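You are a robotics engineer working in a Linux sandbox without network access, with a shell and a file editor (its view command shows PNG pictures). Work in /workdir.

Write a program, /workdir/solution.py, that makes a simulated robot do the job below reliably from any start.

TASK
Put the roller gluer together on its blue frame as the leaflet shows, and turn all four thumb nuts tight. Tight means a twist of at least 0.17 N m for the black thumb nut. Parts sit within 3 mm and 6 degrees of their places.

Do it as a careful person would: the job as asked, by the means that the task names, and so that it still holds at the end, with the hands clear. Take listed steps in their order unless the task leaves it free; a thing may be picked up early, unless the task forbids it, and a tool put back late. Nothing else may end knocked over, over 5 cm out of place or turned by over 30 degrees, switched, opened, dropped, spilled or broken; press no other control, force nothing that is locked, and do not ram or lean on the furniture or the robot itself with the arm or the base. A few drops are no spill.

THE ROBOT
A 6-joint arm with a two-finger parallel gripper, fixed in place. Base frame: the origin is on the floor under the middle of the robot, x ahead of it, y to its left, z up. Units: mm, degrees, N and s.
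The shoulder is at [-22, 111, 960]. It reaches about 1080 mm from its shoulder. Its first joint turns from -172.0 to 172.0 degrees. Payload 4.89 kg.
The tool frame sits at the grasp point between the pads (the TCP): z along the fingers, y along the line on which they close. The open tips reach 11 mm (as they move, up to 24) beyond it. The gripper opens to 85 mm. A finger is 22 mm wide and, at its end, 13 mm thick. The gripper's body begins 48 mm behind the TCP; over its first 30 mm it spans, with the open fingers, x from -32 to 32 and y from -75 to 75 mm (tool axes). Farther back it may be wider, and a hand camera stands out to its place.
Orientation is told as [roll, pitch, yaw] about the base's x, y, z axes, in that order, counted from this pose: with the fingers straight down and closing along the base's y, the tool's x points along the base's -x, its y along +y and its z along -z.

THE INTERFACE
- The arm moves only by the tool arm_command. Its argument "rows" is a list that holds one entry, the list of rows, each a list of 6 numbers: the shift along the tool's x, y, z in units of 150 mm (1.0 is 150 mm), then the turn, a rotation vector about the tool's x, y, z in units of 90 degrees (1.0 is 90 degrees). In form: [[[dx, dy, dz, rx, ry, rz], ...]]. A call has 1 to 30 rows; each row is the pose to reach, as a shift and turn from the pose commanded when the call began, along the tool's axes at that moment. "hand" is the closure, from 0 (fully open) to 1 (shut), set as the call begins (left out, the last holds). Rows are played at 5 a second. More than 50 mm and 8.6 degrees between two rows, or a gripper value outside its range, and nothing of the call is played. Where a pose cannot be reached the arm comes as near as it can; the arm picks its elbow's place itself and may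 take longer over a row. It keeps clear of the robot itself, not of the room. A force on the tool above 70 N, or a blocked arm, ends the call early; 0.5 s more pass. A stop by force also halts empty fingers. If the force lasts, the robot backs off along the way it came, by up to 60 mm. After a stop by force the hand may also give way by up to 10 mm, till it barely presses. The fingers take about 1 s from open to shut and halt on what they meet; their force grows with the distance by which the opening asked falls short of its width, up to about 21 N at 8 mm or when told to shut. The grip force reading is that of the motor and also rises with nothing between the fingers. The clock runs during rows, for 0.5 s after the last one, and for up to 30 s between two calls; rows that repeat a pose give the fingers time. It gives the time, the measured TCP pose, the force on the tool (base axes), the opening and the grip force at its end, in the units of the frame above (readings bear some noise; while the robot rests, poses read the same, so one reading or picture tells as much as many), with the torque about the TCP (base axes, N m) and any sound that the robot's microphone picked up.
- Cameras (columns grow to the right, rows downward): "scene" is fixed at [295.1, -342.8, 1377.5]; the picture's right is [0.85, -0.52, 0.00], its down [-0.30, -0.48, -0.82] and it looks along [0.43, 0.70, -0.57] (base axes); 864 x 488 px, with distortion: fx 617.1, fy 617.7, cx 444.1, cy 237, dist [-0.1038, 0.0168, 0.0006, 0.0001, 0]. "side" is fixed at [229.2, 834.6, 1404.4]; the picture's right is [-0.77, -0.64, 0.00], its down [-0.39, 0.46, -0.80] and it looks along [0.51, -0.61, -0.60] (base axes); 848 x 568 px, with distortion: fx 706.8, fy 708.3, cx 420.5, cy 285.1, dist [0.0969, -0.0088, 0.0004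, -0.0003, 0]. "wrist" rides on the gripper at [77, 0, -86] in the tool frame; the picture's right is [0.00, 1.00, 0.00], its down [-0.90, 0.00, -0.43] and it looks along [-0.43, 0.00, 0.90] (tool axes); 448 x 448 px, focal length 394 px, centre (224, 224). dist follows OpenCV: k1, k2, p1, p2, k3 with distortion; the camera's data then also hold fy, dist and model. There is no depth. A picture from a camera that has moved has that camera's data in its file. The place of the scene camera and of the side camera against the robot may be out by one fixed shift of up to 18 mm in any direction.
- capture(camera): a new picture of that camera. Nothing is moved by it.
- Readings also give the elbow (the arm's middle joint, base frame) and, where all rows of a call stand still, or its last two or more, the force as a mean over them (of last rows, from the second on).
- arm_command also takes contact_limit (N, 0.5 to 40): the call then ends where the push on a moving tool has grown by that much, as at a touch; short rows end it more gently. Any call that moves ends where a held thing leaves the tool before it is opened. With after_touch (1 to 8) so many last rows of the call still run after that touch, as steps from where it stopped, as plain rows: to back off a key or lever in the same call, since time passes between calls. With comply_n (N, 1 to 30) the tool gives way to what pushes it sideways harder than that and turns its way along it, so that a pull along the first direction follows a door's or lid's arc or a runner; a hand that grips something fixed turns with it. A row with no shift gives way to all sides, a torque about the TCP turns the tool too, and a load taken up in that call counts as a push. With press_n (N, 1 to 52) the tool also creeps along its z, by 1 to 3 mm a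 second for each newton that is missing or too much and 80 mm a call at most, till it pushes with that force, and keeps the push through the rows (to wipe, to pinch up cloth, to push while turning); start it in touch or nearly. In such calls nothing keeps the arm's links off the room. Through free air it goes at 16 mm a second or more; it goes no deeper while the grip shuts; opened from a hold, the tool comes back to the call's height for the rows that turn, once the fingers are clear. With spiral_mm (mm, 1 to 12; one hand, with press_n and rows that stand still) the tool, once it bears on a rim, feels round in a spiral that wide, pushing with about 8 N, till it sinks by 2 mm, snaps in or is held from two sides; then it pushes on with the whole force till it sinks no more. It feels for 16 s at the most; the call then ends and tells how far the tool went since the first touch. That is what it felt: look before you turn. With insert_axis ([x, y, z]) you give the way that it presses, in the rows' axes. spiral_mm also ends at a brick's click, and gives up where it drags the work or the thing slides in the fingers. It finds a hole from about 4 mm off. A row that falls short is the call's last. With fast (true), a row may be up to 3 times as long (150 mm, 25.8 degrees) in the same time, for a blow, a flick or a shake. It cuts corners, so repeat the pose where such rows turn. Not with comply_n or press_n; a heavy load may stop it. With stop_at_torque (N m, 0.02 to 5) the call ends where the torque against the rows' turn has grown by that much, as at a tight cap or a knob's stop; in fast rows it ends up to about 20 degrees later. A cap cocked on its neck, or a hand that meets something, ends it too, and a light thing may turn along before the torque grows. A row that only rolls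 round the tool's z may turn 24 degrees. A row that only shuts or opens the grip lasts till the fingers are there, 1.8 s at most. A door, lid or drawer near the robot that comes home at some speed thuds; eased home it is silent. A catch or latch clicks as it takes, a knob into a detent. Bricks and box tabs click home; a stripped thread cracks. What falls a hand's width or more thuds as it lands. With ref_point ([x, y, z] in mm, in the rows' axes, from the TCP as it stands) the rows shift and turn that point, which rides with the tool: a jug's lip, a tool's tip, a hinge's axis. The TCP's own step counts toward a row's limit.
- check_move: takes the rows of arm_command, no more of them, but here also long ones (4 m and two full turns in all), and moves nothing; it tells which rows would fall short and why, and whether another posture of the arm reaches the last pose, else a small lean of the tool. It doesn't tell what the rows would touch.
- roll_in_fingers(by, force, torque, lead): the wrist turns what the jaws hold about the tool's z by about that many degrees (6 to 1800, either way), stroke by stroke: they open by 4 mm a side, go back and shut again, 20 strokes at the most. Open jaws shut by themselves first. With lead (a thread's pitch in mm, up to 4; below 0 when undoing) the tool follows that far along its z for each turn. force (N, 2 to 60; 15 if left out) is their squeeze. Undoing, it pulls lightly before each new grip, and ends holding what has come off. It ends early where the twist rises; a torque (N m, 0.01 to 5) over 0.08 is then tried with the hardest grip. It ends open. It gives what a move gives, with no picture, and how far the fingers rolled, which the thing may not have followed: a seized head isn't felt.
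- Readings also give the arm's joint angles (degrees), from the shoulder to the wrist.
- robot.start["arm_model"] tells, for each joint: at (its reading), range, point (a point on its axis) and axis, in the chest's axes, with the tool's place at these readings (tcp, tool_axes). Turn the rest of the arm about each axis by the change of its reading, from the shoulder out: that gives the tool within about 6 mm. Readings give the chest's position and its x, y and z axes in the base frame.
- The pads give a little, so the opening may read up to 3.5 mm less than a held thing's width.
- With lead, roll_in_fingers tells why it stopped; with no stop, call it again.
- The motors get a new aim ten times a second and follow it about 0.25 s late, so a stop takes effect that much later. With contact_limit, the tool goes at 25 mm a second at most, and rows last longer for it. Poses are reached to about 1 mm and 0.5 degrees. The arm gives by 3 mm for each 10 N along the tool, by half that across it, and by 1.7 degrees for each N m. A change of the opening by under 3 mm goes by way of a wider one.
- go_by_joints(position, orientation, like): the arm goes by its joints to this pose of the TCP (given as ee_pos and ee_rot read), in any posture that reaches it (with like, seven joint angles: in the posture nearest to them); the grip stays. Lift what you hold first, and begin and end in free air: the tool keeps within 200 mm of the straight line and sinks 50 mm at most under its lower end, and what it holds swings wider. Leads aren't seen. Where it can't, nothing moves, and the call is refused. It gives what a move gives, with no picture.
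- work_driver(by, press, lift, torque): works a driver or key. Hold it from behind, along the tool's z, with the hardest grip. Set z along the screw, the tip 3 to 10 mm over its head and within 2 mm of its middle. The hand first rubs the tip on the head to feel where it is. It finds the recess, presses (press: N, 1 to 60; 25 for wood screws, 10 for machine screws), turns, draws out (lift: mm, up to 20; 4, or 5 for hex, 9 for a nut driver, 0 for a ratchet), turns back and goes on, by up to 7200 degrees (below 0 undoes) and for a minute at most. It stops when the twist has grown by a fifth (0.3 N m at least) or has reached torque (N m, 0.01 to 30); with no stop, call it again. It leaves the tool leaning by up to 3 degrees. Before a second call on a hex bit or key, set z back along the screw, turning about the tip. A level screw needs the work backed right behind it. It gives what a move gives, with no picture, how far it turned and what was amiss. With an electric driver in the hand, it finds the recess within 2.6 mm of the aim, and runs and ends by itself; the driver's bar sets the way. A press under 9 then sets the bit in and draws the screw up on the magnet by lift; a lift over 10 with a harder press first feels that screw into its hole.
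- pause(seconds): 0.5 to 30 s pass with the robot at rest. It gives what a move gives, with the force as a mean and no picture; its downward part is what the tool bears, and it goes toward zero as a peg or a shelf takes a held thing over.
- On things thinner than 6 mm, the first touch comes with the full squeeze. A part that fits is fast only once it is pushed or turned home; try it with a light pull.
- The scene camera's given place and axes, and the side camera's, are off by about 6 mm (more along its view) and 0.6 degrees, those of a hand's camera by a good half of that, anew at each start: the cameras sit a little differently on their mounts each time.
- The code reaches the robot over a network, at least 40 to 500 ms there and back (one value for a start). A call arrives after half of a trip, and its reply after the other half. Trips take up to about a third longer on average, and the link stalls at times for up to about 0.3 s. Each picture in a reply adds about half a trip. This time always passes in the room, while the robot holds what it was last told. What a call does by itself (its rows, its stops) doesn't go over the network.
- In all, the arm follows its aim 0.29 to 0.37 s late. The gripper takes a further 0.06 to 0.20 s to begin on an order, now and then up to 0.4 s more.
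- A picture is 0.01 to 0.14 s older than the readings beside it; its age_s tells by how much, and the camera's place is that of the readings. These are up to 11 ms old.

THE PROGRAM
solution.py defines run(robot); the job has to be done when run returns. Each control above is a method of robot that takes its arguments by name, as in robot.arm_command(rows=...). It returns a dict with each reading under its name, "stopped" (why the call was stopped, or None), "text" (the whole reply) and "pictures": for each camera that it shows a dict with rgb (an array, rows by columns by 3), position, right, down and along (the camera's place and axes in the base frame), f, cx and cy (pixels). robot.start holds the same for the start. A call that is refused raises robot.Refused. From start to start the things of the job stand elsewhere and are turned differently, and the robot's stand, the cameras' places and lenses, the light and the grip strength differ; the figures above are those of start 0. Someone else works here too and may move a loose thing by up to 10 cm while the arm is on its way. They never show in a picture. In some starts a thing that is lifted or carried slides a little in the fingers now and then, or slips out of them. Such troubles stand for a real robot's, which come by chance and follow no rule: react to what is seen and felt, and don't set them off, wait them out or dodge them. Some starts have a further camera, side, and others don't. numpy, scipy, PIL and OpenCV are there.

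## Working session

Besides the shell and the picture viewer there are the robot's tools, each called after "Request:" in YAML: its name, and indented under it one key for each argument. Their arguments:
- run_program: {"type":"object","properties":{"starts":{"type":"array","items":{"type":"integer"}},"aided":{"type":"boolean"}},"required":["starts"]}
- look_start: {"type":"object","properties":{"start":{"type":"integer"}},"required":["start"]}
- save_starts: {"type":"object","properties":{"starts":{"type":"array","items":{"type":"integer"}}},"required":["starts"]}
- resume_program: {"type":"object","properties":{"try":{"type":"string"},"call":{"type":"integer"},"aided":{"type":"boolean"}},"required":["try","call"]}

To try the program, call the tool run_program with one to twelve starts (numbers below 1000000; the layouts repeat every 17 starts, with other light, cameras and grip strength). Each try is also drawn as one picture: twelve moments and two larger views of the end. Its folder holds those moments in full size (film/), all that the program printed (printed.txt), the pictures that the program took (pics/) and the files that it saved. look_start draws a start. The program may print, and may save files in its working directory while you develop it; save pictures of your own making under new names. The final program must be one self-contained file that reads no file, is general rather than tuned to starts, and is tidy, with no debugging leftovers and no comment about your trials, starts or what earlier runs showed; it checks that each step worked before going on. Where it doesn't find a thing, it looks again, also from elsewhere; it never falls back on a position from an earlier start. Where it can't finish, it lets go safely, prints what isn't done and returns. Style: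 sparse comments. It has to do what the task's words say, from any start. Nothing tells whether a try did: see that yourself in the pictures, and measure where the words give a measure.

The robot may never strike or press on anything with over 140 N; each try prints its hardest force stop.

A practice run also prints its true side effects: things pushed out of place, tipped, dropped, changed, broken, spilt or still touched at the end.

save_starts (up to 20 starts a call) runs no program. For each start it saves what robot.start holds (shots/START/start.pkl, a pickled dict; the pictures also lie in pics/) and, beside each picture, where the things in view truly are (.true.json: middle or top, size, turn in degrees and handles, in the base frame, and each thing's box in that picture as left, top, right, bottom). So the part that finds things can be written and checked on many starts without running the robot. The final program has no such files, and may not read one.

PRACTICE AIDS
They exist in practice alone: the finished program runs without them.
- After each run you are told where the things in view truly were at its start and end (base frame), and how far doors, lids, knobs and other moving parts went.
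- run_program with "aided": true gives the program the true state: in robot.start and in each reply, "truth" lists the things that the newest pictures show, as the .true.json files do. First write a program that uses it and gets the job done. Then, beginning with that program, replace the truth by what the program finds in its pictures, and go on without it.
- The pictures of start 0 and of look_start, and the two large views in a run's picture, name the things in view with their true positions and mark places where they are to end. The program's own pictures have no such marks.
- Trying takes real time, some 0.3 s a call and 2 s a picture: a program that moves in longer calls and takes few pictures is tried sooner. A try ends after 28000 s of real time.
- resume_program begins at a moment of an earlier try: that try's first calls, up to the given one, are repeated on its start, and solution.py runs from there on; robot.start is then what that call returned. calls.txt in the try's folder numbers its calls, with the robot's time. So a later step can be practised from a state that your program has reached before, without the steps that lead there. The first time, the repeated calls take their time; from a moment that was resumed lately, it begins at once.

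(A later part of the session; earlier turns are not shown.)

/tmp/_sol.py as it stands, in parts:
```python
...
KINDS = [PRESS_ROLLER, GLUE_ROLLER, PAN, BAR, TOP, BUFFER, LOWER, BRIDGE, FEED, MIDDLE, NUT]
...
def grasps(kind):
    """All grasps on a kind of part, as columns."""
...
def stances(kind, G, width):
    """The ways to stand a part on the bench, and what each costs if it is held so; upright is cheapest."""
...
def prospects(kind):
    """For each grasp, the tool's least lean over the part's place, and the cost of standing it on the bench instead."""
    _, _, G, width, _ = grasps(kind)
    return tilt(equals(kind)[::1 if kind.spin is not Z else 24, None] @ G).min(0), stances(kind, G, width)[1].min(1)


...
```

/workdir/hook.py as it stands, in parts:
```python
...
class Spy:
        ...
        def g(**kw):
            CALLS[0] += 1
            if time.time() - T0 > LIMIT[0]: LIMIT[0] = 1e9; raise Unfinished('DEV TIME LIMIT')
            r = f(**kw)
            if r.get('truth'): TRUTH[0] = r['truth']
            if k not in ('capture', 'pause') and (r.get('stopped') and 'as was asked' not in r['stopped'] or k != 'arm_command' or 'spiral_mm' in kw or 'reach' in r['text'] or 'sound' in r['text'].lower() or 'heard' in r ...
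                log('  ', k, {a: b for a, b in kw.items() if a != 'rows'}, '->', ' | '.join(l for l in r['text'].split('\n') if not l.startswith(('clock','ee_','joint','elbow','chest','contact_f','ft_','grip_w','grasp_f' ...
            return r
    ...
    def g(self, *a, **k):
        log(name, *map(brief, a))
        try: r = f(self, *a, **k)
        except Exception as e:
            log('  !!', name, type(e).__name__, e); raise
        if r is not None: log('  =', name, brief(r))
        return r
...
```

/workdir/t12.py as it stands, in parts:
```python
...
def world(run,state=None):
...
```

```bash
cd /workdir; kill 1967; cat hook.py; cat t12.py; wc -l src/*.py; cat src/g_job.py
```

```text
# development hook: logging, overlays, state for resume
import pickle, os, time
from PIL import Image
np.set_printoptions(suppress=True, precision=2, linewidth=200)
RESUME = None; LIMIT = [3600]
LOG = open('log.txt', 'w')
TRUTH = [None]; CALLS = [0]; T0 = time.time(); NV = [0]
def log(*a):
    print(f'[{CALLS[0]} {time.time()-T0:.0f}s]', *a, file=LOG, flush=True)
class Spy:
    def __init__(s, r): s._r = r; s.start = r.start; s.Refused = r.Refused
    def __getattr__(s, k):
        f = getattr(s._r, k)
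        def g(**kw):
            CALLS[0] += 1
            if time.time() - T0 > LIMIT[0]: LIMIT[0] = 1e9; raise Unfinished('DEV TIME LIMIT')
            r = f(**kw)
            if r.get('truth'): TRUTH[0] = r['truth']
            if k not in ('capture', 'pause') and (r.get('stopped') and 'as was asked' not in r['stopped'] or k != 'arm_command' or 'spiral_mm' in kw or 'reach' in r['text'] or 'sound' in r['text'].lower() or 'heard' in r['text'].lower()):
                log('  ', k, {a: b for a, b in kw.items() if a != 'rows'}, '->', ' | '.join(l for l in r['text'].split('\n') if not l.startswith(('clock','ee_','joint','elbow','chest','contact_f','ft_','grip_w','grasp_f')))[:500])
            return r
        return g
def brief(v):
    if isinstance(v, Thing): return f'<{v.kind.name} {v.T[:3,3].round(1)}>'
    if isinstance(v, Step): return f'<step {v.kind.name} {v.goal[:3,3]}>'
    if isinstance(v, Plan): return f'<plan c{v.cost:.0f} w{v.width:.0f}/{v.opening:.0f} G{v.G[:3,3].round(0)} t{tilt(v.G):.0f}{"" if v.direct else " ASIDE"}>'
    if isinstance(v, Seat): return f'<seat c{v.cost:.0f} up{v.above:.1f}>'
    if isinstance(v, (bool, np.bool_, int, float, str)) or v is None: return str(v)
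    return '.'
def trace(cls, name):
    f = getattr(cls, name)
    def g(self, *a, **k):
        log(name, *map(brief, a))
        try: r = f(self, *a, **k)
        except Exception as e:
            log('  !!', name, type(e).__name__, e); raise
        if r is not None: log('  =', name, brief(r))
        return r
    setattr(cls, name, g)
for n in 'take close_in lay_down set_aside uncover insert lower recover start_thread tighten seek drag confirm second_view withdraw'.split():
    if hasattr(Job, n): trace(Job, n)
trace(Bench, 'lose')
_look = Arm.look
def look(self):
    v = _look(self); NV[0] += 1; v.n = NV[0]; v.call = CALLS[0]
    return v
Arm.look = look
def overlay(view, shape, T, name):
    K = 2; im = cv2.resize(np.clip(view.rgb, 0, 255).astype('u1'), None, fx=K, fy=K, interpolation=cv2.INTER_CUBIC)
    p = apply(T, shape.seen_edges(apply(inv(T), view.eye))[0]); p = p[view.shows(p)]
    for u in (view.project(p) + .5) * K - .5: cv2.circle(im, (int(round(u[0])), int(round(u[1]))), 0, (255, 0, 255), -1)
    Image.fromarray(im).save(name, quality=92)
LAST = []
_S = Sighting.__init__
def S(self, *a, **k):
    _S(self, *a, **k); LAST.append(self)
Sighting.__init__ = S
def q(): return ' '.join(f'({s.colour:.2f} {s.edges:.2f} {s.ground:.2f} sh{s.share:.1f})' for s in LAST)
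def dump(job): return dict(things=[(t.kind and t.kind.name, t.T, t.fitted) for t in job.bench.things], held=job.held and job.bench.things.index(job.held), hold=job.hold)
JOB = [None]
def keep(view, what, **k):
    pickle.dump(dict(rgb=view.rgb.astype('f2'), tool=view.tool, mount=view.mount, width=JOB[0].arm.width, what=what, truth=TRUTH[0], **dump(JOB[0]), **k), open(f'v{view.n:03d}_{what}.pkl', 'wb'))
_vo = Job.view_of
def view_of(self, *a, **k):
    v = _vo(self, *a, **k); keep(v, 'seek'); log('   view', v.n, np.array(a[0]).round(), 'missing', [k.name for k in self.bench.missing()]); return v
Job.view_of = view_of
_stock = Bench.stock
def stock(self, views, fallen=None):
    tumbled = fallen is not None; old = list(self.things); _stock(self, views, fallen); new = [t for t in self.things if t not in old]
    if len(old) > 2 and new: log('   found', tumbled, *[brief(t) + f' up{t.T[2,:3].round(2)}' for t in new])
Bench.stock = stock
_accept = Job.accept
def accept(self, step, thing):
    T = thing.T; r = _accept(self, step, thing)
    if r or gap(T, step.goal)[0] < 30: log('ACCEPT' if r else 'REJECT', len(self.done), step.kind.name, (T - step.goal)[:3, 3])
    return r
Job.accept = accept
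_follow = Bench.follow
def follow(self, thing, views, *a, **k):
    LAST.clear(); T = thing.T
    if len(views) == 1: keep(views[0], 'follow', index=self.things.index(thing))
    r = _follow(self, thing, views, *a, **k)
    log('   follow', [v.n for v in views], thing.kind.name, r, q(), 'd', (thing.T - T)[:3, 3], rotvec(thing.T[:3, :3] @ T[:3, :3].T).round(1))
    overlay(views[-1], thing.shape, thing.T, f'o{views[-1].n:03d}.jpg')
    return r
Bench.follow = follow
_held = Job.sight_held
def held(self, view):
    LAST.clear(); H = self.hold; keep(view, 'held'); r = _held(self, view)
    F, a, b = refine(FRAME, np.eye(4), [view], leeway((1, 1, .1), .05), self.bench.things[1:])
    log('   held', view.n, r, q(), 'd', (self.hold - H)[:3, 3], rotvec(self.hold[:3, :3] @ H[:3, :3].T).round(1), 'w', self.arm.width, 'frame', F[:3, 3], a, b)
    overlay(view, self.held.shape, view.tool @ self.hold, f'o{view.n:03d}.jpg')
    return r
Job.sight_held = held
_play = Arm.play
def play(self, poses, **k):
    r = _play(self, poses, **k); T = poses[-1]
    if 'contact_limit' in k or 'press_n' in k or not r: log('      play', r, 'to', T[:3, 3], 'err', (self.tool - T)[:3, 3], f'{gap(self.tool, T)[1]:.2f} f', self.force.round(1))
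    return r
Arm.play = play
PROBE = False
_lower = Job.lower
def lower(self, step, place, above):
    r = _lower(self, step, place, above); arm = self.arm
    log('      at', (arm.tool @ self.hold - place)[:3, 3], 'shift', (place - step.goal)[:3, 3])
    if r and PROBE and step.kind is not NUT:
        A = arm.tool; B = raised(A, 2); out = []
        for d in ((1.5, 0, 0), (-1.5, 0, 0), (0, 1.5, 0), (0, -1.5, 0)):
            arm.play([raised(B, 1.5), shifted(B, d), shifted(B, d)]); arm.note(self.robot.pause(seconds=.5))
            out.append(f'{(arm.tool @ self.hold - place)[:2, 3]} f{arm.force[:2].round(1)}')
        log('      probe', *out); arm.play([raised(B, 2), A, A], contact_limit=5)
    return r
Job.lower = lower
def save_state(job):
    a = job.arm
    pickle.dump(dict(dump(job), bare=job.bench.bare, covered=job.bench.covered, foreign=job.bench.foreign, done=len(job.done), grip_width=job.grip_width,
                     arm=(a.origin, a.mount, a.offsets, a.shoulder), nv=NV[0]), open(f'state{CALLS[0]:04d}.pkl', 'wb'))
def load_state(job, path):
    d = pickle.load(open(path, 'rb')); K = {k.name: k for k in KINDS}; b, a = job.bench, job.arm
    for n, T, fitted in d['things'][1:]:
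        b.things.append(Thing(K[n].shape if n else CRADLE, T, K.get(n))); b.things[-1].fitted = fitted
    b.bare, b.covered, b.foreign, job.done, job.grip_width, job.hold = d['bare'], d['covered'], d['foreign'], STEPS[:d['done']], d['grip_width'], d['hold']
    job.held = b.things[d['held']] if d['held'] else None
    a.origin, a.mount, a.offsets, a.shoulder = d['arm']; NV[0] = d['nv']; CALLS[0] = int(path[-8:-4])
for n in ('fetch', 'insert'):
    def wrap(f):
        def g(self, *a):
            save_state(self); return f(self, *a)
        return g
    setattr(Job, n, wrap(getattr(Job, n)))
_survey = Job.survey
def survey(self):
    JOB[0] = self
    if RESUME:
        load_state(self, RESUME); self.arm.note(self.robot.pause(seconds=.5)); self.arm.look(); return
    _survey(self); pickle.dump(self.robot.start.get('truth'), open('truth0.pkl', 'wb')); log('survey', len(self.bench.things), 'missing', [k.name for k in self.bench.missing()], 'mount', self.arm.mount[:3, 3], 'origin', inv(self.arm.origin)[:3, 3])
Job.survey = survey
_run = run
def run(robot):
    r = Spy(robot)
    if RESUME: r.start = dict(pickle.load(open('/workdir/shots/0/start.pkl', 'rb')), **robot.start)
    try: _run(r)
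    except Exception:
        import traceback; log(traceback.format_exc()); raise
    log('END done', len(JOB[0].done)); print('done', len(JOB[0].done), 'calls', CALLS[0], f'{time.time()-T0:.0f}s')
_work = Job.work
def work(self):
    try: _work(self)
    except Unfinished: raise
    except Exception:
        import traceback; log(traceback.format_exc()); raise
Job.work = work
from dev import *
import sys
def world(run,state=None):
    n=int(run.split('start')[1]); st=ld.start(n if os.path.exists(f'shots/{n}') else n%17)
    class Fake: start=st
    job=Job(Fake); fs=sorted(glob.glob(f'runs/{run}/state*.pkl')); f=fs[0] if state is None else [x for x in fs if int(x[-8:-4])<=state][-1]
    d=pickle.load(open(f,'rb')); b,a=job.bench,job.arm
    for nm,T,fitted in d['things'][1:]:
        b.things.append(Thing(KN[nm].shape if nm else CRADLE,T,KN.get(nm))); b.things[-1].fitted=fitted
    b.bare,b.covered,b.foreign,job.done,job.grip_width,job.hold=d['bare'],d['covered'],d['foreign'],STEPS[:d['done']],d['grip_width'],d['hold']
    job.held=b.things[d['held']] if d['held'] else None
    a.origin,a.mount,a.offsets,a.shoulder=d['arm']; return job
import os
if __name__=='__main__':
    job=world('021_start46'); a=job.arm; pan=job.bench.loose(PAN)[0]; sp=job.space(); p=sp.pick(pan,STEPS[0],job.site()); T=pan.T@p.G
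    T=raised(T,9); print(T, a.shoulder, a.slack(T), sp.arm_overlap(T))
    B=a.bones(T)
    for q in B: print(q, FRAME.distance(q[None])[0].round(1))
    print(json.dumps(job.robot.start['arm_model'])[:1500])
  222 src/a_geom.py
  182 src/b_model.py
  140 src/c_arm.py
  294 src/d_vision.py
  243 src/e_world.py
  222 src/f_plan.py
  541 src/g_job.py
 1844 total


# ---------------------------------------------------------------- the job

SURVEY = ((200, -30), (200, 170), (0, 190), (-210, 190), (-210, -30))


class Unfinished(Exception):
    pass


class Upset(Exception):
    """A move ended early, or what was held is gone."""


def seated(step, T, within):
    shift, swing = min((gap(T, place) for place in step.goal @ equals(step.kind)), key=lambda g: g[1])
    if step.kind.spin is not None:
        swing = min(angle(T[:3, :3] @ step.kind.spin, S[:3, :3] @ step.kind.spin) for S in equals(step.kind))
    return shift < within and swing < 5.5


class Job:
    def __init__(self, robot):
        self.robot, self.arm, self.bench = robot, Arm(robot), Bench()
        self.held, self.hold, self.grip_width, self.done = None, None, 0, []

    # -- moving and looking

    def space(self, *without):
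        return Space(self.arm, self.bench, self.bench.others(self.held, *without), lenient=bool(self.held))

    def site(self, *added):
        return Space(self.arm, self.bench, self.bench.others(*self.bench.loose()) + list(added))

    def check(self, went_through=True):
        if not went_through or self.held and self.arm.width < self.grip_width - 2.5:
            raise Upset

    def travel(self, T, opening=None):
        """Goes to T over whatever stands between; the slow last stretch lets the arm settle there."""
        arm, near = self.arm, self.arm.within_reach(raised(T, 14))
        points = [hand_shape(round(width)).skin for width in {arm.width, opening or arm.width}]
        points += [apply(self.hold, self.held.shape.skin)] if self.held else []
        up, across, down = self.space().route(arm.tool, near, np.vstack(points))
        if gap(arm.tool, up[-1])[0] > 3:
            self.check(arm.play(arm.rows(up, 20)))
        hand = {} if opening is None else {"hand": closure(opening)}
        self.check(arm.play(arm.rows(across + down, 30 if self.held else 42) + arm.line(near, T, 3) + [T], **hand))

    def look(self):
        view = self.arm.look()
        if not self.held:
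            self.bench.chart(view)
        return view

    def viewpoint(self, target, distance, roll=0, lean=-18):
        """A pose from which the hand's camera looks at the target, leaning outward as far as the reach asks."""
        arm, target = self.arm, np.array(target, float)
        side = cross(unit((target - arm.shoulder) * (1, 1, 0)), Z)
        for outward in range(0, 64, 4):
            T = arm.rolled(raised(pose(target), 200)[:3, 3], -Z, roll) @ pose(R=turn(Y, -lean))
            T = pose(target, turn(side, outward) @ T[:3, :3])
            camera = T @ arm.mount
            T = shifted(T, target - distance * camera[:3, 2] - camera[:3, 3])
            if arm.reaches(T, 12):
                break
        return arm.within_reach(T)

    def glance(self, *aim):
        """A view from high up, for as long as the bench is not known."""
        arm = self.arm
        if not arm.move(self.viewpoint(*aim), 40, rest=2):
            arm.move(arm.within_reach(raised(arm.tool, 30)), 10, rest=2)
        return arm.look()

    def view_of(self, target, distance, roll=0, lean=-18):
        T, space = self.viewpoint(target, distance, roll, lean), self.space()
        overlap = max(space.overlap(space.easy, T, hand_shape(85).skin), space.arm_overlap(T))
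        self.travel(raised(T, max(overlap + 15, 0)), 85)
        return self.look()

    def second_view(self, thing, first):
        """A view of the thing from a side that tells its depth in the first."""
        p, points, others = thing.T[:3, 3], apply(thing.T, thing.shape.skin[::5]), self.bench.others(thing)

        def merit(option):
            T = self.viewpoint(p, 230, *option)
            parallax = angle((T @ self.arm.mount)[:3, 3] - p, first.eye - p)
            return self.arm.would_show(T, points, others) + min(parallax, 22) / 40 - gap(T, self.arm.tool)[1] / 1000

        return self.view_of(p, 230, *max(itertools.product((0, 90, -90, 160), (-20, 5)), key=merit))

    # -- finding the frame and the parts

    def frame_guesses(self, view):
        found = []
        for _, p in sorted(blobs(view, "blue", 75, 30), key=lambda blob: -blob[0])[:4]:
            if 300 < norm((p - self.arm.shoulder)[:2]) < 1000:
                poses = [flat(p[0], p[1], 0, yaw) @ flat(0, 25, 0) for yaw in range(0, 360, 15)]
                found.append(scan(FRAME, view, poses, 24)[0])
        return sorted(found, key=lambda guess: -guess[0])

    def find_frame(self):
        arm, pictures = self.arm, self.robot.start["pictures"]
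        guesses = [guess for camera in ("scene", "side") if camera in pictures
                   for guess in self.frame_guesses(View(pictures[camera], arm.origin))]
        guesses.sort(key=lambda guess: -guess[0])
        places = [apply(T, (0, -30, 30)) for score, T in guesses[:3] if score > 0.2]
        places += [arm.shoulder * (1, 1, 0) + turn(Z, a) @ (650, 0, 30) for a in (0, 25, -25, 50, -50, 75, -75)]
        for place in places:
            view = self.glance(place, 360, 0, -15)
            for score, F in self.frame_guesses(view)[:1]:
                if score > 0.4 and (views := self.measure_frame(F, view)):
                    return views
        raise Unfinished("the blue frame was not found")

    def measure_frame(self, F, first):
        """Looks at the frame from all sides, corrects the camera's mount, and takes up the frame's axes."""
        arm, views = self.arm, [first]
< truncated lines 300-412 >
...lease(self, opening):
        thing, self.held = self.held, None
        thing.T = levelled(thing.kind, self.arm.tool @ self.hold)
        self.arm.grip(opening)
        return thing

    def parking_spots(self, space, R):
        """Poses on the bare bench in which the held part, turned by R, can be let go; the roomiest first."""
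        arm, cells, kind, G = self.arm, self.bench.cells, self.held.kind, inv(self.hold)
        room, opening, options = space.room(), min(self.grip_width + 12, 85), []
        far = np.maximum(np.linalg.norm((cells - arm.shoulder)[..., :2], axis=2) - 850, 0)
        merit = np.minimum(room, kind.radius + 35) - 0.3 * far - 0.02 * np.linalg.norm(cells - arm.tool[:3, 3], axis=2)
        drop = max(-apply(kind.resting(R, 0, 0) @ G, hand_shape(round(self.grip_width)).skin)[:, 2].min(), 0)
        for _ in range(30):
            i = np.unravel_index(merit.argmax(), merit.shape)
            for yaw in range(0, 360, 20):
                T = kind.resting(turn(Z, yaw) @ R, *cells[i][:2])
                clear = lookup(room, apply(T, kind.shape.skin), COARSE).min()
                cost = space.cost(raised(T, drop) @ G, self.grip_width, opening) if clear > 0 else np.inf
                if cost < np.inf:
                    options.append((cost - 0.3 * min(clear, 25) - 0.2 * merit[i], T, drop))
            merit[np.linalg.norm(cells - cells[i], axis=2) < 25] = -1e3
        return sorted(options, key=lambda option: option[0])

    def parking(self):
        """Where to put the held part down so that it can be taken again with ease."""
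        kind, site = self.held.kind, self.site()
        goals = [Thing(step.kind.shape, step.goal) for step in STEPS]
        space = Space(self.arm, self.bench, self.bench.others(self.held) + goals, lenient=True)
        step = next(step for step in STEPS if step.kind is kind)
        turns, costs = stances(kind, inv(self.hold), self.grip_width)
        for k in np.unique(costs.round(), return_index=True)[1][:3]:
            options = []
            for cost, T, drop in self.parking_spots(space, turns[k])[:6]:
                again = space.pick(Thing(kind.shape, levelled(kind, T), kind), step, site)
                options.append((cost + (again.cost if again else 1e3), raised(T, drop)))
            if options:
                return min(options, key=lambda option: option[0])[1]
        raise Unfinished(f"no room to lay down the {kind.name}")

    def touch_down(self, depth):
        T = self.parking() @ inv(self.hold)
        self.travel(raised(T, 15))
        self.arm.move(raised(T, -depth), 2, contact_limit=3)
        self.check()

    def lay_down(self):
        self.touch_down(8)
        thing = self.release(self.grip_width + 12)
        thing.T = rested(thing.kind, raised(thing.T, -apply(thing.T, thing.shape.skin)[:, 2].min()))
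        thing.moves += 1

    def set_aside(self, thing, seen=()):
        plan = self.space().pick(thing)
        if not plan:
            self.uncover(thing, seen)
        elif self.take(thing, plan):
            self.lay_down()

    def draw_out(self, thing):
        """Draws a part into the open if the frame keeps the hand from a good grip on it, or if grips keep failing."""
        here, alone = self.site().pick(thing), Space(self.arm, self.bench, []).pick(thing)
        awkward = len(thing.shunned) > 2 or not here or alone and here.cost > alone.cost + 30
        pull = awkward and thing.kind.spin is not X and self.space(thing).drag(thing)
        if pull:
            self.drag(thing, *pull)
        return bool(pull)

    def drag(self, thing, start, way):
        arm = self.arm
        self.travel(raised(start, 14), 1)
        self.bench.lose(thing)
        arm.move(raised(start, -2), 2, contact_limit=2)
        stroke = arm.line(arm.tool, shifted(arm.tool, DRAG * way), 2.5)
        arm.play([arm.tool] * 3 + stroke, press_n=3, insert_axis=arm.downward)
        arm.move(raised(arm.tool, 20), 10)

    def uncover(self, thing, seen=()):
        """Draws a part out of its corner, or moves away one of the neighbours that keep the hand from it."""
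        if self.draw_out(thing):
            return
        near = [other for other in self.bench.loose() if other not in (thing, *seen) and apart(thing, other) < 60]
        near.sort(key=lambda other: (not self.space(other).pick(thing), apart(thing, other)))
        if not near:
            raise Unfinished(f"the {thing.kind.name} cannot be gripped")
        self.set_aside(near[0], (thing, *seen))

    def in_the_way(self, step, thing, plan):
        """A loose part that would hinder this step, or be hard to get at after it."""
        site = self.site()
        seat, after = site.seat(step, plan.H, plan.width), self.site(Thing(step.kind.shape, step.goal))
        points = apply(step.goal, step.kind.shape.skin)
        if seat:
            hand = hand_shape(round(plan.width + RELEASE)).skin
            points = np.vstack([points, apply(raised(seat.place, seat.above) @ plan.H, hand)])
        for other in self.bench.loose():
            if other is not thing and other.moves < 3 and norm((other.T - step.goal)[:2, 3]) < 190:
                if (lookup(grown(self.bench.heights([other], False), 4), points) - points[:, 2]).max() > -3:
                    return other
                later = after.pick(other)
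                if not later or later.cost > 15 and (now := site.pick(other)) and later.cost > now.cost + 10:
                    return other
        return None

    def fetch(self, step):
        if self.bench.doubtful or not self.bench.loose(step.kind):
            self.seek(step)
        if not self.bench.loose(step.kind):
            raise Unfinished(f"no {step.kind.name} was found")
        for thing in self.bench.loose(step.kind):
            if self.accept(step, thing):
                return None
            if step.kind is NUT and seated(step, shifted(thing.T, -2.5 * Z), 4.5):
                return self.tighten(step, thing)
        space, site = self.space(), self.site()
        plans = [(plan, thing) for thing in self.bench.loose(step.kind)
                 if not self.bench.pinned(thing) and (plan := space.pick(thing, step, site))]
        if not plans:
            return self.uncover(self.bench.loose(step.kind)[0])
        plan, thing = min(plans, key=lambda option: option[0].cost)
        if other := self.in_the_way(step, thing, plan):
            return self.set_aside(other)
        plan = self.take(thing, plan, step, site)
        if plan and not plan.direct:
            self.lay_down()

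    # -- putting parts in

    def sight_held(self, view):
        """Measures how the part lies between the fingers, assuming no more slip than the picture calls for."""
        kind, axes = self.held.kind, view.tool[:3, :3]
        T, others = view.tool @ self.hold, self.bench.others(self.held)
        seen = Sighting(kind, T, [view], leeway((2, 0.3, 2), (0.3, 2, 0.3), axes), others)
        if not seen.sound or seen.merit < 1.85:
            spread = leeway((5, 0.3, 5), (0.3, 10, 0.3), axes)
            rival = Sighting(kind, search(kind.shape, T, [view], spread, others, 4)[0], [view], spread, others)
            seen = max(seen, rival, key=lambda s: s.merit)
        if not seen.plausible:
            return False
        if math.radians(gap(seen.T, T)[1]) * kind.shape.radius < 1.4:
            seen = Sighting(kind, pose(seen.T[:3, 3], T[:3, :3]), [view], leeway((2, 0.5, 2), 0, axes), others)
            still = Sighting(kind, T, [view], leeway((1, 1, 0), 0), others)
            if gap(still.T, T)[0] < 1 and still.edges + still.colour > seen.edges + seen.colour - 0.16:
                seen = still
        self.hold = inv(view.tool) @ seen.T
        return True

    def insert(self, step):
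        arm, shift, failures = self.arm, None, 0
        for _ in range(7):
            seat = self.space().seat(step, inv(self.hold), self.grip_width + 1)
            if not seat or failures > 2:
                break
            hover = raised(seat.place, step.entry + HOVER) @ inv(self.hold)
            if shift is not None and max(gap(hover, arm.tool)) < 4:
                if self.lower(step, shifted(seat.place, shift), seat.above):
                    return self.let_go(step, seat)
                failures += 1
            self.travel(hover)
            view = self.look()
            F = refine(FRAME, np.eye(4), [view], leeway((0.5, 0.5, 0), 0), self.bench.things[1:], (2, 1.5))[0]
            shift = np.clip(F[:3, 3], -1, 1) if self.sight_held(view) else None
        self.lay_down()

    def lower(self, step, place, above):
        """Lowers the part from just over the frame until it is home, feeling for the way in where it catches."""
        arm, T = self.arm, place @ inv(self.hold)
        outward = X if place[0, 3] > 0 else -X

        def height():
            return (arm.tool - T)[2, 3]

        def descend(start, limit, drift=0.0):
            end = shifted(start, ((T - start)[2, 3] + (above or -2.5)) * Z + drift * outward)
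            arm.play([start] * 2 + arm.line(start, end, 5), contact_limit=limit)
            self.check()
            return height() < above + 2.2

        # Bearings are kept outward in their guides, clear of the rollers' shoulders.
        drift = 0.7 * (step.kind in (LOWER, MIDDLE, TOP))
        if descend(raised(T, step.entry + HOVER / 2), 5, drift) and step.kind is not NUT:
            return True
        if step.kind is NUT:
            return self.start_thread(step)
        if height() > step.entry - 2.5:
            arm.feel(5, 2.5)
            self.check()
            if height() > step.entry - 1.5:
                return False
            if descend(arm.tool, 7, drift):
                return True
        line = arm.tool
        for size, way in itertools.product((1.1, 2.0), (outward, -outward, Y, -Y)):
            if descend(shifted(line, size * way + ((arm.tool - line)[2, 3] + 1.5) * Z), 8):
                return True
        return height() < above + 3.2

    def start_thread(self, step):
        """Turns the held nut onto its stud; True if it then resists a light pull."""
        arm = self.arm
        arm.play([arm.tool] * 2, press_n=4)
        tool, room = inv(step.goal) @ arm.tool, np.clip(160 - arm.roll(arm.tool), 16, 180)
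        arm.play([step.goal @ flat(0, 0, 0, -degrees) @ tool for degrees in np.arange(8, room, 8)], press_n=4)
        self.check()
        before = arm.tool
        arm.move(raised(before, 5), 2.5, contact_limit=6)
        self.check()
        return (arm.tool - before)[2, 3] < 2.5

    def let_go(self, step, seat):
        thing = self.release(self.grip_width + 1 + RELEASE)
        if step.kind is NUT:
            thing.T = raised(seat.place, step.entry)
            self.tighten(step, thing)
        else:
            thing.T = seat.place
            self.inspect(step, thing)

    def tighten(self, step, nut):
        arm = self.arm
        self.travel(arm.rolled(apply(step.goal, (0, 0, (nut.T - step.goal)[2, 3] + 21)), -Z, 0), 36)
        nut.T, nut.tight = step.goal, any(arm.twist(1200) and arm.twist(90) for _ in range(4))
        self.inspect(step, nut)

    def inspect(self, step, thing):
        """Looks whether the part has stayed in its place, from a second side if need be."""
        arm, others = self.arm, self.bench.others(thing)
        points, space = apply(thing.T, thing.shape.skin[::5]), self.space()
        options = [arm.within_reach(shifted(arm.tool, 65 * Z + arm.tool[:3, :2] @ aside))
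                   for aside in itertools.product((0, -30), (0, 50, -50))]
        options = [raised(T, max(space.overlap(space.easy, T, hand_shape(60).skin) + 12, 0)) for T in options]
        best = min(options, key=lambda T: gap(T, arm.tool)[0] / 400 - arm.would_show(T, points, others))
        self.travel(best, max(arm.width, 60))
        views, expected = [self.look()], thing.T
        if self.bench.follow(thing, views, free=True):
            ray = unit(thing.T[:3, 3] - views[0].eye)
            thing.T = shifted(thing.T, ray * np.clip((step.goal - thing.T)[:3, 3] @ ray, -2, 2))
            if self.accept(step, thing):
                return
        views, thing.T = views + [self.second_view(thing, views[0])], expected
        if self.bench.follow(thing, views, free=True):
            self.accept(step, thing)
        else:
            self.bench.lose(thing)

    def accept(self, step, thing):
        if seated(step, thing.T, 3.0 if thing.tight else 2.2) and (thing.tight or step.kind is not NUT):
            thing.T, thing.fitted = step.goal, True
            self.done.append(step)
        return thing.fitted

    # -- the whole

    def recover(self):
        """Notes the loss of the held part, and puts it down on bare bench if the fingers have caught it askew."""
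        arm, thing = self.arm, self.held
        arm.note(self.robot.pause(seconds=1))
        if thing and arm.width < 0.7:
            thing.T, self.held = arm.tool @ self.hold, None
            self.bench.lose(thing)
        elif thing and abs(arm.width - self.grip_width) > 2.5:
            opening = max(self.grip_width, arm.width) + 12
            self.grip_width, self.hold = arm.width, shifted(self.hold, thing.shape.radius * Z)
            self.touch_down(thing.shape.radius)
            self.bench.lose(self.release(opening))
        arm.move(arm.within_reach(raised(arm.tool, 25)), 8)

    def work(self):
        upset = False
        for number, step in enumerate(STEPS):
            for _ in range(30):
                if len(self.done) > number:
                    break
                try:
                    if upset:
                        self.recover()
                    elif self.held:
                        self.insert(step)
                    else:
                        self.fetch(step)
                    upset = False
                except (Upset, self.robot.Refused):
                    upset = True
            if len(self.done) <= number:
                raise Unfinished(f"the {step.kind.name} would not go in")

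    def withdraw(self):
        """Puts down whatever is still held, and takes the hand up and clear."""
        arm, troubles = self.arm, (Unfinished, Upset, self.robot.Refused)
        with contextlib.suppress(*troubles):
            if self.held:
                self.lay_down()
        with contextlib.suppress(*troubles):
            if self.held:
                arm.move(raised(arm.tool, -200), 5, contact_limit=3)
                self.release(self.grip_width + 12)
            arm.move(arm.within_reach(raised(arm.tool, max(260 - arm.tool[2, 3], 0))), 20)


def run(robot):
    job = Job(robot)
    try:
        job.survey()
        job.work()
        print("The gluer is together, and its four thumb nuts are tight.")
    except Exception as why:
        print(f"Stopped: {str(why) or type(why).__name__}.")
        print("Not fitted:", ", ".join(step.kind.name for step in STEPS[len(job.done):]))
    job.withdraw()
```

```bash
cd /workdir; cat src/f_plan.py
```

```text
# ---------------------------------------------------------------- planning

# A grasp is the tool's pose in the part's axes: G as it comes, H once the jaws have pulled the part square.
Grasp = collections.namedtuple("Grasp", "cost G H width span")
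Plan = collections.namedtuple("Plan", "cost G H width opening direct")
Seat = collections.namedtuple("Seat", "cost place above")
REGRASP, RELEASE, TALLEST_PART, DRAG = 40, 4, 42, 40
GRIP_DEPTHS, GRIP_OFFSETS = (3, 5, 6.5, 8, 9.5, 11, 14, 18, 24), (0, -4, 4, -8, 8, -14, 14, -22, 22, -32, 32)
ARM_RADIUS = 54
UNDERSIDE = np.array([(x, y, -math.sqrt(ARM_RADIUS ** 2 - x * x - y * y))
                      for x in range(-48, 49, 8) for y in range(-48, 49, 8) if math.hypot(x, y) < ARM_RADIUS - 3])


def tilt(T):
    return np.degrees(np.arccos(np.clip(-T[..., 2, 2], -1, 1)))


def raised(T, by):
    return shifted(T, by * Z)


def square_grasps(middle, closing, width, half, pitch):
    """Grasps on one pair of faces, each with the patch that it touches; a broad hold near the middle is cheapest."""
    patch = np.stack(np.meshgrid(*(np.linspace(-h, h, 1 + int(2 * h)) for h in half)), -1).reshape(-1, 3)
    for degrees in range(0, 360, pitch):
        z = turn(closing, degrees) @ (-Z if closing is not Z else X)
        x = cross(closing, z)
        across, along = patch @ x, patch @ z
        for depth, aside in itertools.product(GRIP_DEPTHS, GRIP_OFFSETS):
            tip = along.min() + depth
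            touch = (np.abs(across - aside) < 9.5) & (along < tip - 0.9)
            if not touch.any() or tip > along.max() + 14:
                continue
            bite, breadth = tip - along[touch].min(), max(np.ptp(across[touch]), np.ptp(along[touch]))
            cost = 0.4 * abs(aside) + 0.1 * abs(depth - 12)
            cost += 0.2 * max(11 - bite, 0) ** 2 + 0.4 * max(9 - breadth, 0) ** 2
            G = pose(middle + aside * x + (tip - tip_reach(width)) * z, np.column_stack([x, closing, z]))
            if breadth > 3:
                yield Grasp(cost, G, G, width, width), patch[touch] + middle, degrees


def skewed(grasp, touched):
    """Ways to come at a grasp askew, for what is too far off to be taken squarely."""
    cost, H, _, width, _ = grasp
    hub = touched.mean(0)
    if width < 6:
        hub[2] = touched[:, 2].max()
        outward = H[:3, 1] * np.sign(H[:3, 1] @ hub)
        for a in (20, 25, 30, 35):
            R = turn(cross(Z, outward), a)
            G = shifted(pose(R=R) @ shifted(H, -hub), hub + 9 * R @ outward)
            yield Grasp(cost + 15 + a / 2, G, raised(H, -9 * math.tan(math.radians(a))), width, 21)
    elif width < 50 and -0.75 < H[2, 2] < -0.45:
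        for a in (-30, -15, 15, 30):
            G = shifted(flat(0, 0, 0, a) @ shifted(H, -hub), hub)
            yield Grasp(cost + 15 + abs(a), G, H, width, width + 0.6 * abs(a))


@functools.lru_cache(None)
def grasps(kind):
    """All grasps on a kind of part, as columns."""
    found, flip = [], flat(0, 0, 0, 180)
    spins = [np.eye(4)] if kind.spin is None else [pose(R=turn(kind.spin, a)) for a in range(-90, 90, 15)]
    for rank, (middle, closing, width, half) in enumerate(kind.grips):
        pitch = 360 if closing is kind.spin else 10 if kind.spin is X or width < 6 else 5
        for grasp, touched, degrees in square_grasps(middle, closing, width, half, pitch):
            options, skewable = ([grasp], degrees % 15 == 0) if width >= 6 else ([], grasp.G[2, 2] < -0.8)
            if skewable and kind.spin is None and np.ptp(touched, axis=0).max() > 9:
                options += skewed(grasp, touched)
            found += [g._replace(cost=g.cost + 6 * min(rank, 2), G=S @ g.G @ F, H=S @ g.H @ F)
                      for g in options for S in spins for F in (np.eye(4), flip)]
    return Grasp(*(np.array(column) for column in zip(*found)))


@functools.lru_cache(None)
def equals(kind):
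    """The turns that leave the part looking the same."""
    spins = [np.eye(3)] if kind.spin is None else [turn(kind.spin, a) for a in range(0, 360, 15)]
    return np.array([pose(R=S @ R) for R in kind.same for S in spins])


def hand_corners(T, width):
    """The outer corners of the pads, the camera and the links, for one pose of the tool or for many."""
    x, y, z, p = np.moveaxis(T[..., :3, :], -1, 0)
    width = np.asarray(width)[..., None]
    corners = [(11 * i, j * (width / 2 + 7), tip_reach(width)) for i in (-1, 1) for j in (-1, 1)]
    corners += [(96, 0, -81), (-53, 0, -84), (0, 75, -62), (0, -75, -62)]
    return np.array([p + a * x + b * y + c * z for a, b, c in corners])


def stances(kind, G, width):
    """The ways to stand a part on the bench, and what each costs if it is held so; upright is cheapest."""
    turns = np.array([rest @ half @ S[:3, :3] for rest in kind.rests for S in equals(kind)
                      for half in (np.eye(3), turn(Z, 180))[:1 + (abs(rest[2, 2]) < 0.9)]])
    up = turns[:, 2].T
    wrong = np.array([min(angle(R[2], S[2, :3]) for S in equals(kind)) for R in turns])
    lean = np.degrees(np.arccos(np.clip(-G[..., :3, 2] @ up, -1, 1)))
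    drop = np.maximum((kind.shape.skin @ up).min(0) - (hand_corners(G, width) @ up).min(0) + 1, 0)
    return turns, np.where(lean < 63, wrong + 0.3 * lean + 30 * np.abs(G[..., :3, 1] @ up) + drop ** 2, np.inf)


@functools.lru_cache(None)
def prospects(kind):
    """For each grasp, the tool's least lean over the part's place, and the cost of standing it on the bench instead."""
    _, _, G, width, _ = grasps(kind)
    return tilt(equals(kind)[::1 if kind.spin is not Z else 24, None] @ G).min(0), stances(kind, G, width)[1].min(1)


def steepest(kind):
    return 8 if kind is NUT else 32


class Space:
    """Room for the arm among these things. Plans keep a margin that a hold, once taken, may use up."""

    def __init__(self, arm, bench, things, lenient=False):
        heights = bench.heights(things)
        self.arm, self.bench, self.give = arm, bench, 2.2 * lenient
        self.snug, self.easy = grown(heights, 1 if lenient else 2), grown(heights, 6)

    def room(self):
        """For each coarse cell, how far the free bench reaches round it."""
        return COARSE * ndimage.distance_transform_edt(self.bench.bare & (self.easy[::COARSE, ::COARSE] == 0))

    def overlap(self, grid, T, points):
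        p = apply(T, points)
        return (lookup(grid, p) - p[:, 2]).max()

    def arm_overlap(self, T):
        p = self.arm.bones(T)[:, None] + UNDERSIDE
        return (lookup(self.easy, p) - p[..., 2]).max()

    def cost(self, T, width, opening):
        """What it costs to hold something this wide at T and to open that far there; inf where there is no room."""
        hand = hand_shape(round(opening)).skin + (0, 0, tip_reach(width) - tip_reach(opening))
        if not self.arm.reaches(T) or self.overlap(self.snug, T, hand) > self.give - 1.2:
            return np.inf
        arm_overlap = self.arm_overlap(T)
        if arm_overlap > 2 * self.give:
            return np.inf
        tight = 4 * (self.overlap(self.easy, T, hand) > -1.2) + max(arm_overlap + 15, 0)
        return tight + max(30 - self.arm.slack(T), 0) / 4 + (self.arm.roll(T) / 110) ** 2

    def seat(self, step, G, width):
        """How best to put in a part that is held so: the part's pose, and how far above that it has to be let go."""
        places = step.goal @ equals(step.kind)
        best, opening = None, min(width + RELEASE, 85)
        for lean, place in sorted(zip(tilt(places @ G), places), key=lambda item: item[0]):
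            if lean > steepest(step.kind) + self.give or best and best.cost < 0.6 * lean:
                break
            T = place @ G
            above = max(self.overlap(self.snug, T, hand_shape(round(opening)).skin) + 2, 0) if step.slide else 0
            if above <= step.slide + self.give and self.arm.slack(raised(T, step.entry + HOVER)) > 3:
                cost = 0.6 * lean + 0.2 * above + self.cost(raised(T, above), width, opening)
                if cost < (best.cost if best else np.inf):
                    best = Seat(cost, place, above)
        return best

    def pick(self, thing, step=None, site=None):
        """The best way to take hold of a thing, for this step at this site, or else just to move it."""
        kind = thing.kind
        flaws, G, H, widths, spans = grasps(kind)
        lean, stand = prospects(kind)
        tools = thing.T @ G
        costs = flaws + 0.25 * tilt(tools) + 20 * np.abs(tools[:, 2, 1])
        for T in thing.shunned:
            alike = (np.abs(tools[:, :3, 1] @ T[:3, 1]) > 0.95) & (tools[:, :3, 2] @ T[:3, 2] > 0.97)
            costs = costs + 20 * alike * np.exp(-(((tools - T)[:, :3, 3] / (25, 25, 6)) ** 2).sum(1))
        aside = stand + REGRASP * bool(step)
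        direct = (lean < steepest(kind)) & bool(step)
        least = costs + np.where(direct, np.minimum(0.6 * lean + 2 * flaws, aside), aside)
        corners = hand_corners(tools, spans)
        free = (tilt(tools) < 63) & np.isfinite(least) & (lookup(self.snug, corners) < corners[..., 2] - 1).all(0)
        best = None
        for i in sorted(np.flatnonzero(free), key=least.item):
            bound = best.cost - 1 if best else np.inf
            if least[i] >= bound:
                break
            openings = np.minimum(spans[i] + np.array([13, 7]), 85)
            room, opening = min((self.cost(tools[i], spans[i], w) + 3 * k, w) for k, w in enumerate(openings))
            if least[i] + room < bound:
                seat = direct[i] and site.seat(step, H[i], widths[i])
                cost = costs[i] + room + min(seat.cost + 2 * flaws[i] if seat else np.inf, aside[i])
                if cost < bound:
                    best = Plan(cost, G[i], H[i], widths[i], opening, cost < costs[i] + room + aside[i])
        return best

    def drag(self, thing):
        """The shut hand's pose with a fingertip behind a part, or else on it, and the way to draw it into the open."""
        hand, body, middle = hand_shape(1).skin, apply(thing.T, thing.shape.skin), thing.T[:3, 3]
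        top, room, options = body[body[:, 2] > body[:, 2].max() - 1], self.room(), []
        for bearing in range(0, 360, 15):
            way = turn(Z, bearing) @ X
            path = body + np.arange(5, DRAG + 6, 5)[:, None, None] * way
            if (lookup(self.snug, path) > path[..., 2] + 1.5).mean(1).max() > 0.05:
                continue
            clear = min(lookup(room, middle + DRAG * way, COARSE), 35)
            rear = top[np.linalg.norm((top - middle + 30 * way)[:, :2], axis=1).argmin()]
            for aside, lean, roll in itertools.product((0, 20, -20, 45, -45), (10, 25, 40, 52), range(0, 360, 45)):
                R = turn(Z, bearing + aside) @ turn(Y, lean) @ turn(Z, roll) @ DOWN
                points = hand @ R.T
                tip = points[points[:, 2] < points[:, 2].min() + 0.5].mean(0)
                cost = 0.1 * abs(lean - 25) + 0.1 * abs(aside) + 0.05 * (roll % 90) - 0.3 * clear
                options += [(cost, pose(rear - tip - 3 * way - 2 * Z, R), way),
                            (cost + 20, pose(rear - tip + 2.5 * way, R), way)]
        for _, T, way in sorted(options, key=lambda option: option[0]):
            if all(self.cost(shifted(T, d * way - Z), 1, 1) < 15 for d in range(0, DRAG + 1, 5)):
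                return T, way
        return None

    def route(self, A, B, points):
        """The way from A to B as three stretches: straight up, across over what stands between, and straight down."""
        roomy = np.maximum(grown(self.easy, 6), TALLEST_PART)
        across = [A] + self.arm.line(A, B, 12)
        z = [T[2, 3] + max(self.overlap(roomy, T, points) + 10, self.arm_overlap(T), 0) for T in across]
        z = ndimage.maximum_filter1d(z, 3, mode="nearest") if len(z) > 3 else np.full(len(z), max(z))
        z = np.minimum(np.maximum.accumulate(z), np.maximum.accumulate(z[::-1])[::-1])
        across = [raised(T, height - T[2, 3]) for T, height in zip(across, z)]
        stretches = self.arm.line(A, across[0], 10), across, self.arm.line(across[-1], B, 10)
        return [[self.arm.within_reach(T) for T in stretch] for stretch in stretches]
```

```bash
cd /workdir; cat > t24.py <<'EOF'
import resource, time, sys
from t12 import *
def mem(): return resource.getrusage(resource.RUSAGE_SELF).ru_maxrss/1024
print('start', mem())
job=world(sys.argv[1])
print('world', mem())
for k in KINDS:
    t=time.process_time(); g=grasps(k); m1=mem(); t1=time.process_time(); prospects(k); print(k.name, len(g.cost), len(stances(k, g.G[0], 10)[0]), f'{t1-t:.1f}s {m1:.0f}MB {time.process_time()-t1:.1f}s {mem():.0f}MB', flush=True)
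EOF
OMP_NUM_THREADS=1 python t24.py 027_start23; dmesg 2>/dev/null | tail -5; cat /sys/fs/cgroup/memory.events /sys/fs/cgroup/memory.max 2>/dev/null; ls -la --time-style=full-iso runs/027_start23 runs/027_start54 runs/027_start80/state0021.pkl runs/027_start30/state0021.pkl; head -3 runs/027_start80/log.txt runs/027_start30/log.txt
```

```text
start 84.3203125
world 88.0546875
green press roller 103224 48 4.2s 194MB 6.6s 842MB
brass glue roller 99624 24 2.6s 842MB 2.8s 842MB
orange glue pan 30552 12 4.0s 842MB 0.1s 842MB
purple guide bar 23736 12 2.8s 842MB 0.0s 842MB
red top bearing 19848 12 1.7s 842MB 0.0s 842MB
yellow rubber buffer 60336 144 1.5s 842MB 5.8s 897MB
brass lower bearing 19848 12 2.4s 897MB 0.0s 897MB
silver bridge plate 14084 12 1.4s 897MB 0.0s 897MB
cream feed plate 5600 4 0.7s 897MB 0.0s 897MB
white middle bearing 20816 20 1.9s 897MB 0.2s 897MB
black thumb nut 62832 96 1.3s 897MB 4.1s 897MB
-rw-r--r-- 1 agent agent 162285 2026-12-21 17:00:14.192847777 +0000 runs/027_start30/state0021.pkl
-rw-r--r-- 1 agent agent 162285 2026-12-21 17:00:28.946630015 +0000 runs/027_start80/state0021.pkl

runs/027_start23:
total 1504
drwxr-xr-x  4 agent agent    4096 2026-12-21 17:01:08.344847777 +0000 .
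drwxr-xr-x 71 agent agent    4096 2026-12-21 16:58:02.104847777 +0000 ..
-rw-r--r--  1 agent agent     409 1970-01-01 00:00:00.000000000 +0000 calls.txt
drwxr-xr-x  2 agent agent    4096 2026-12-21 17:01:08.024847777 +0000 film
-rw-r--r--  1 agent agent 1244191 1970-01-01 00:00:00.000000000 +0000 film.png
-rw-r--r--  1 agent agent      90 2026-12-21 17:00:05.531794129 +0000 log.txt
drwxr-xr-x  2 agent agent    4096 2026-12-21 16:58:22.684847777 +0000 pics
-rw-r--r--  1 agent agent       0 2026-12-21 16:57:29.828822450 +0000 printed.txt
-rw-r--r--  1 agent agent   98720 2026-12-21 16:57:29.067281246 +0000 solution.py
-rw-r--r--  1 agent agent  162285 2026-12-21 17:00:05.533598186 +0000 state0021.pkl
-rw-r--r--  1 agent agent       4 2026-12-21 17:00:05.531794129 +0000 truth0.pkl

runs/027_start54:
total 1492
drwxr-xr-x  4 agent agent    4096 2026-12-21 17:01:36.740847777 +0000 .
drwxr-xr-x 71 agent agent    4096 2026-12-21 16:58:02.104847777 +0000 ..
-rw-r--r--  1 agent agent     409 1970-01-01 00:00:00.000000000 +0000 calls.txt
drwxr-xr-x  2 agent agent    4096 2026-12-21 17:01:36.512847777 +0000 film
-rw-r--r--  1 agent agent 1231195 1970-01-01 00:00:00.000000000 +0000 film.png
-rw-r--r--  1 agent agent      90 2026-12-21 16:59:26.564847777 +0000 log.txt
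drwxr-xr-x  2 agent agent    4096 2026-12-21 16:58:24.829254557 +0000 pics
-rw-r--r--  1 agent agent       0 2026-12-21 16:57:28.372847777 +0000 printed.txt
-rw-r--r--  1 agent agent   98720 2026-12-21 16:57:27.631377721 +0000 solution.py
-rw-r--r--  1 agent agent  162285 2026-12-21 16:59:26.569328178 +0000 state0021.pkl
-rw-r--r--  1 agent agent       4 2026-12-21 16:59:26.564847777 +0000 truth0.pkl
==> runs/027_start80/log.txt <==
[21 150s] survey 20 missing [] mount [ 75.13   3.75 -82.67] origin [775.18 355.27 740.4 ]
[21 277s] take <orange glue pan [-224.6  178.    12. ]> <plan c115 w3/34 G[-37. -11.  25.] t32 ASIDE> <step orange glue pan [ 0.  0. 23.]> .
[23 312s]    follow [11] orange glue pan True (0.89 0.86 0.90 sh1.0) d [ 0.02  0.77 -0.  ] [ 0.  -0.  -0.4]

==> runs/027_start30/log.txt <==
[21 127s] survey 20 missing [] mount [ 83.15   0.8  -90.81] origin [674.92 354.63 740.41]
[21 157s] set_aside <green press roller [-17.   72.2  20.9]>
[21 186s] take <green press roller [-17.   72.2  20.9]> <plan c17 w16/29 G[36.  0. 14.] t0 ASIDE>
```

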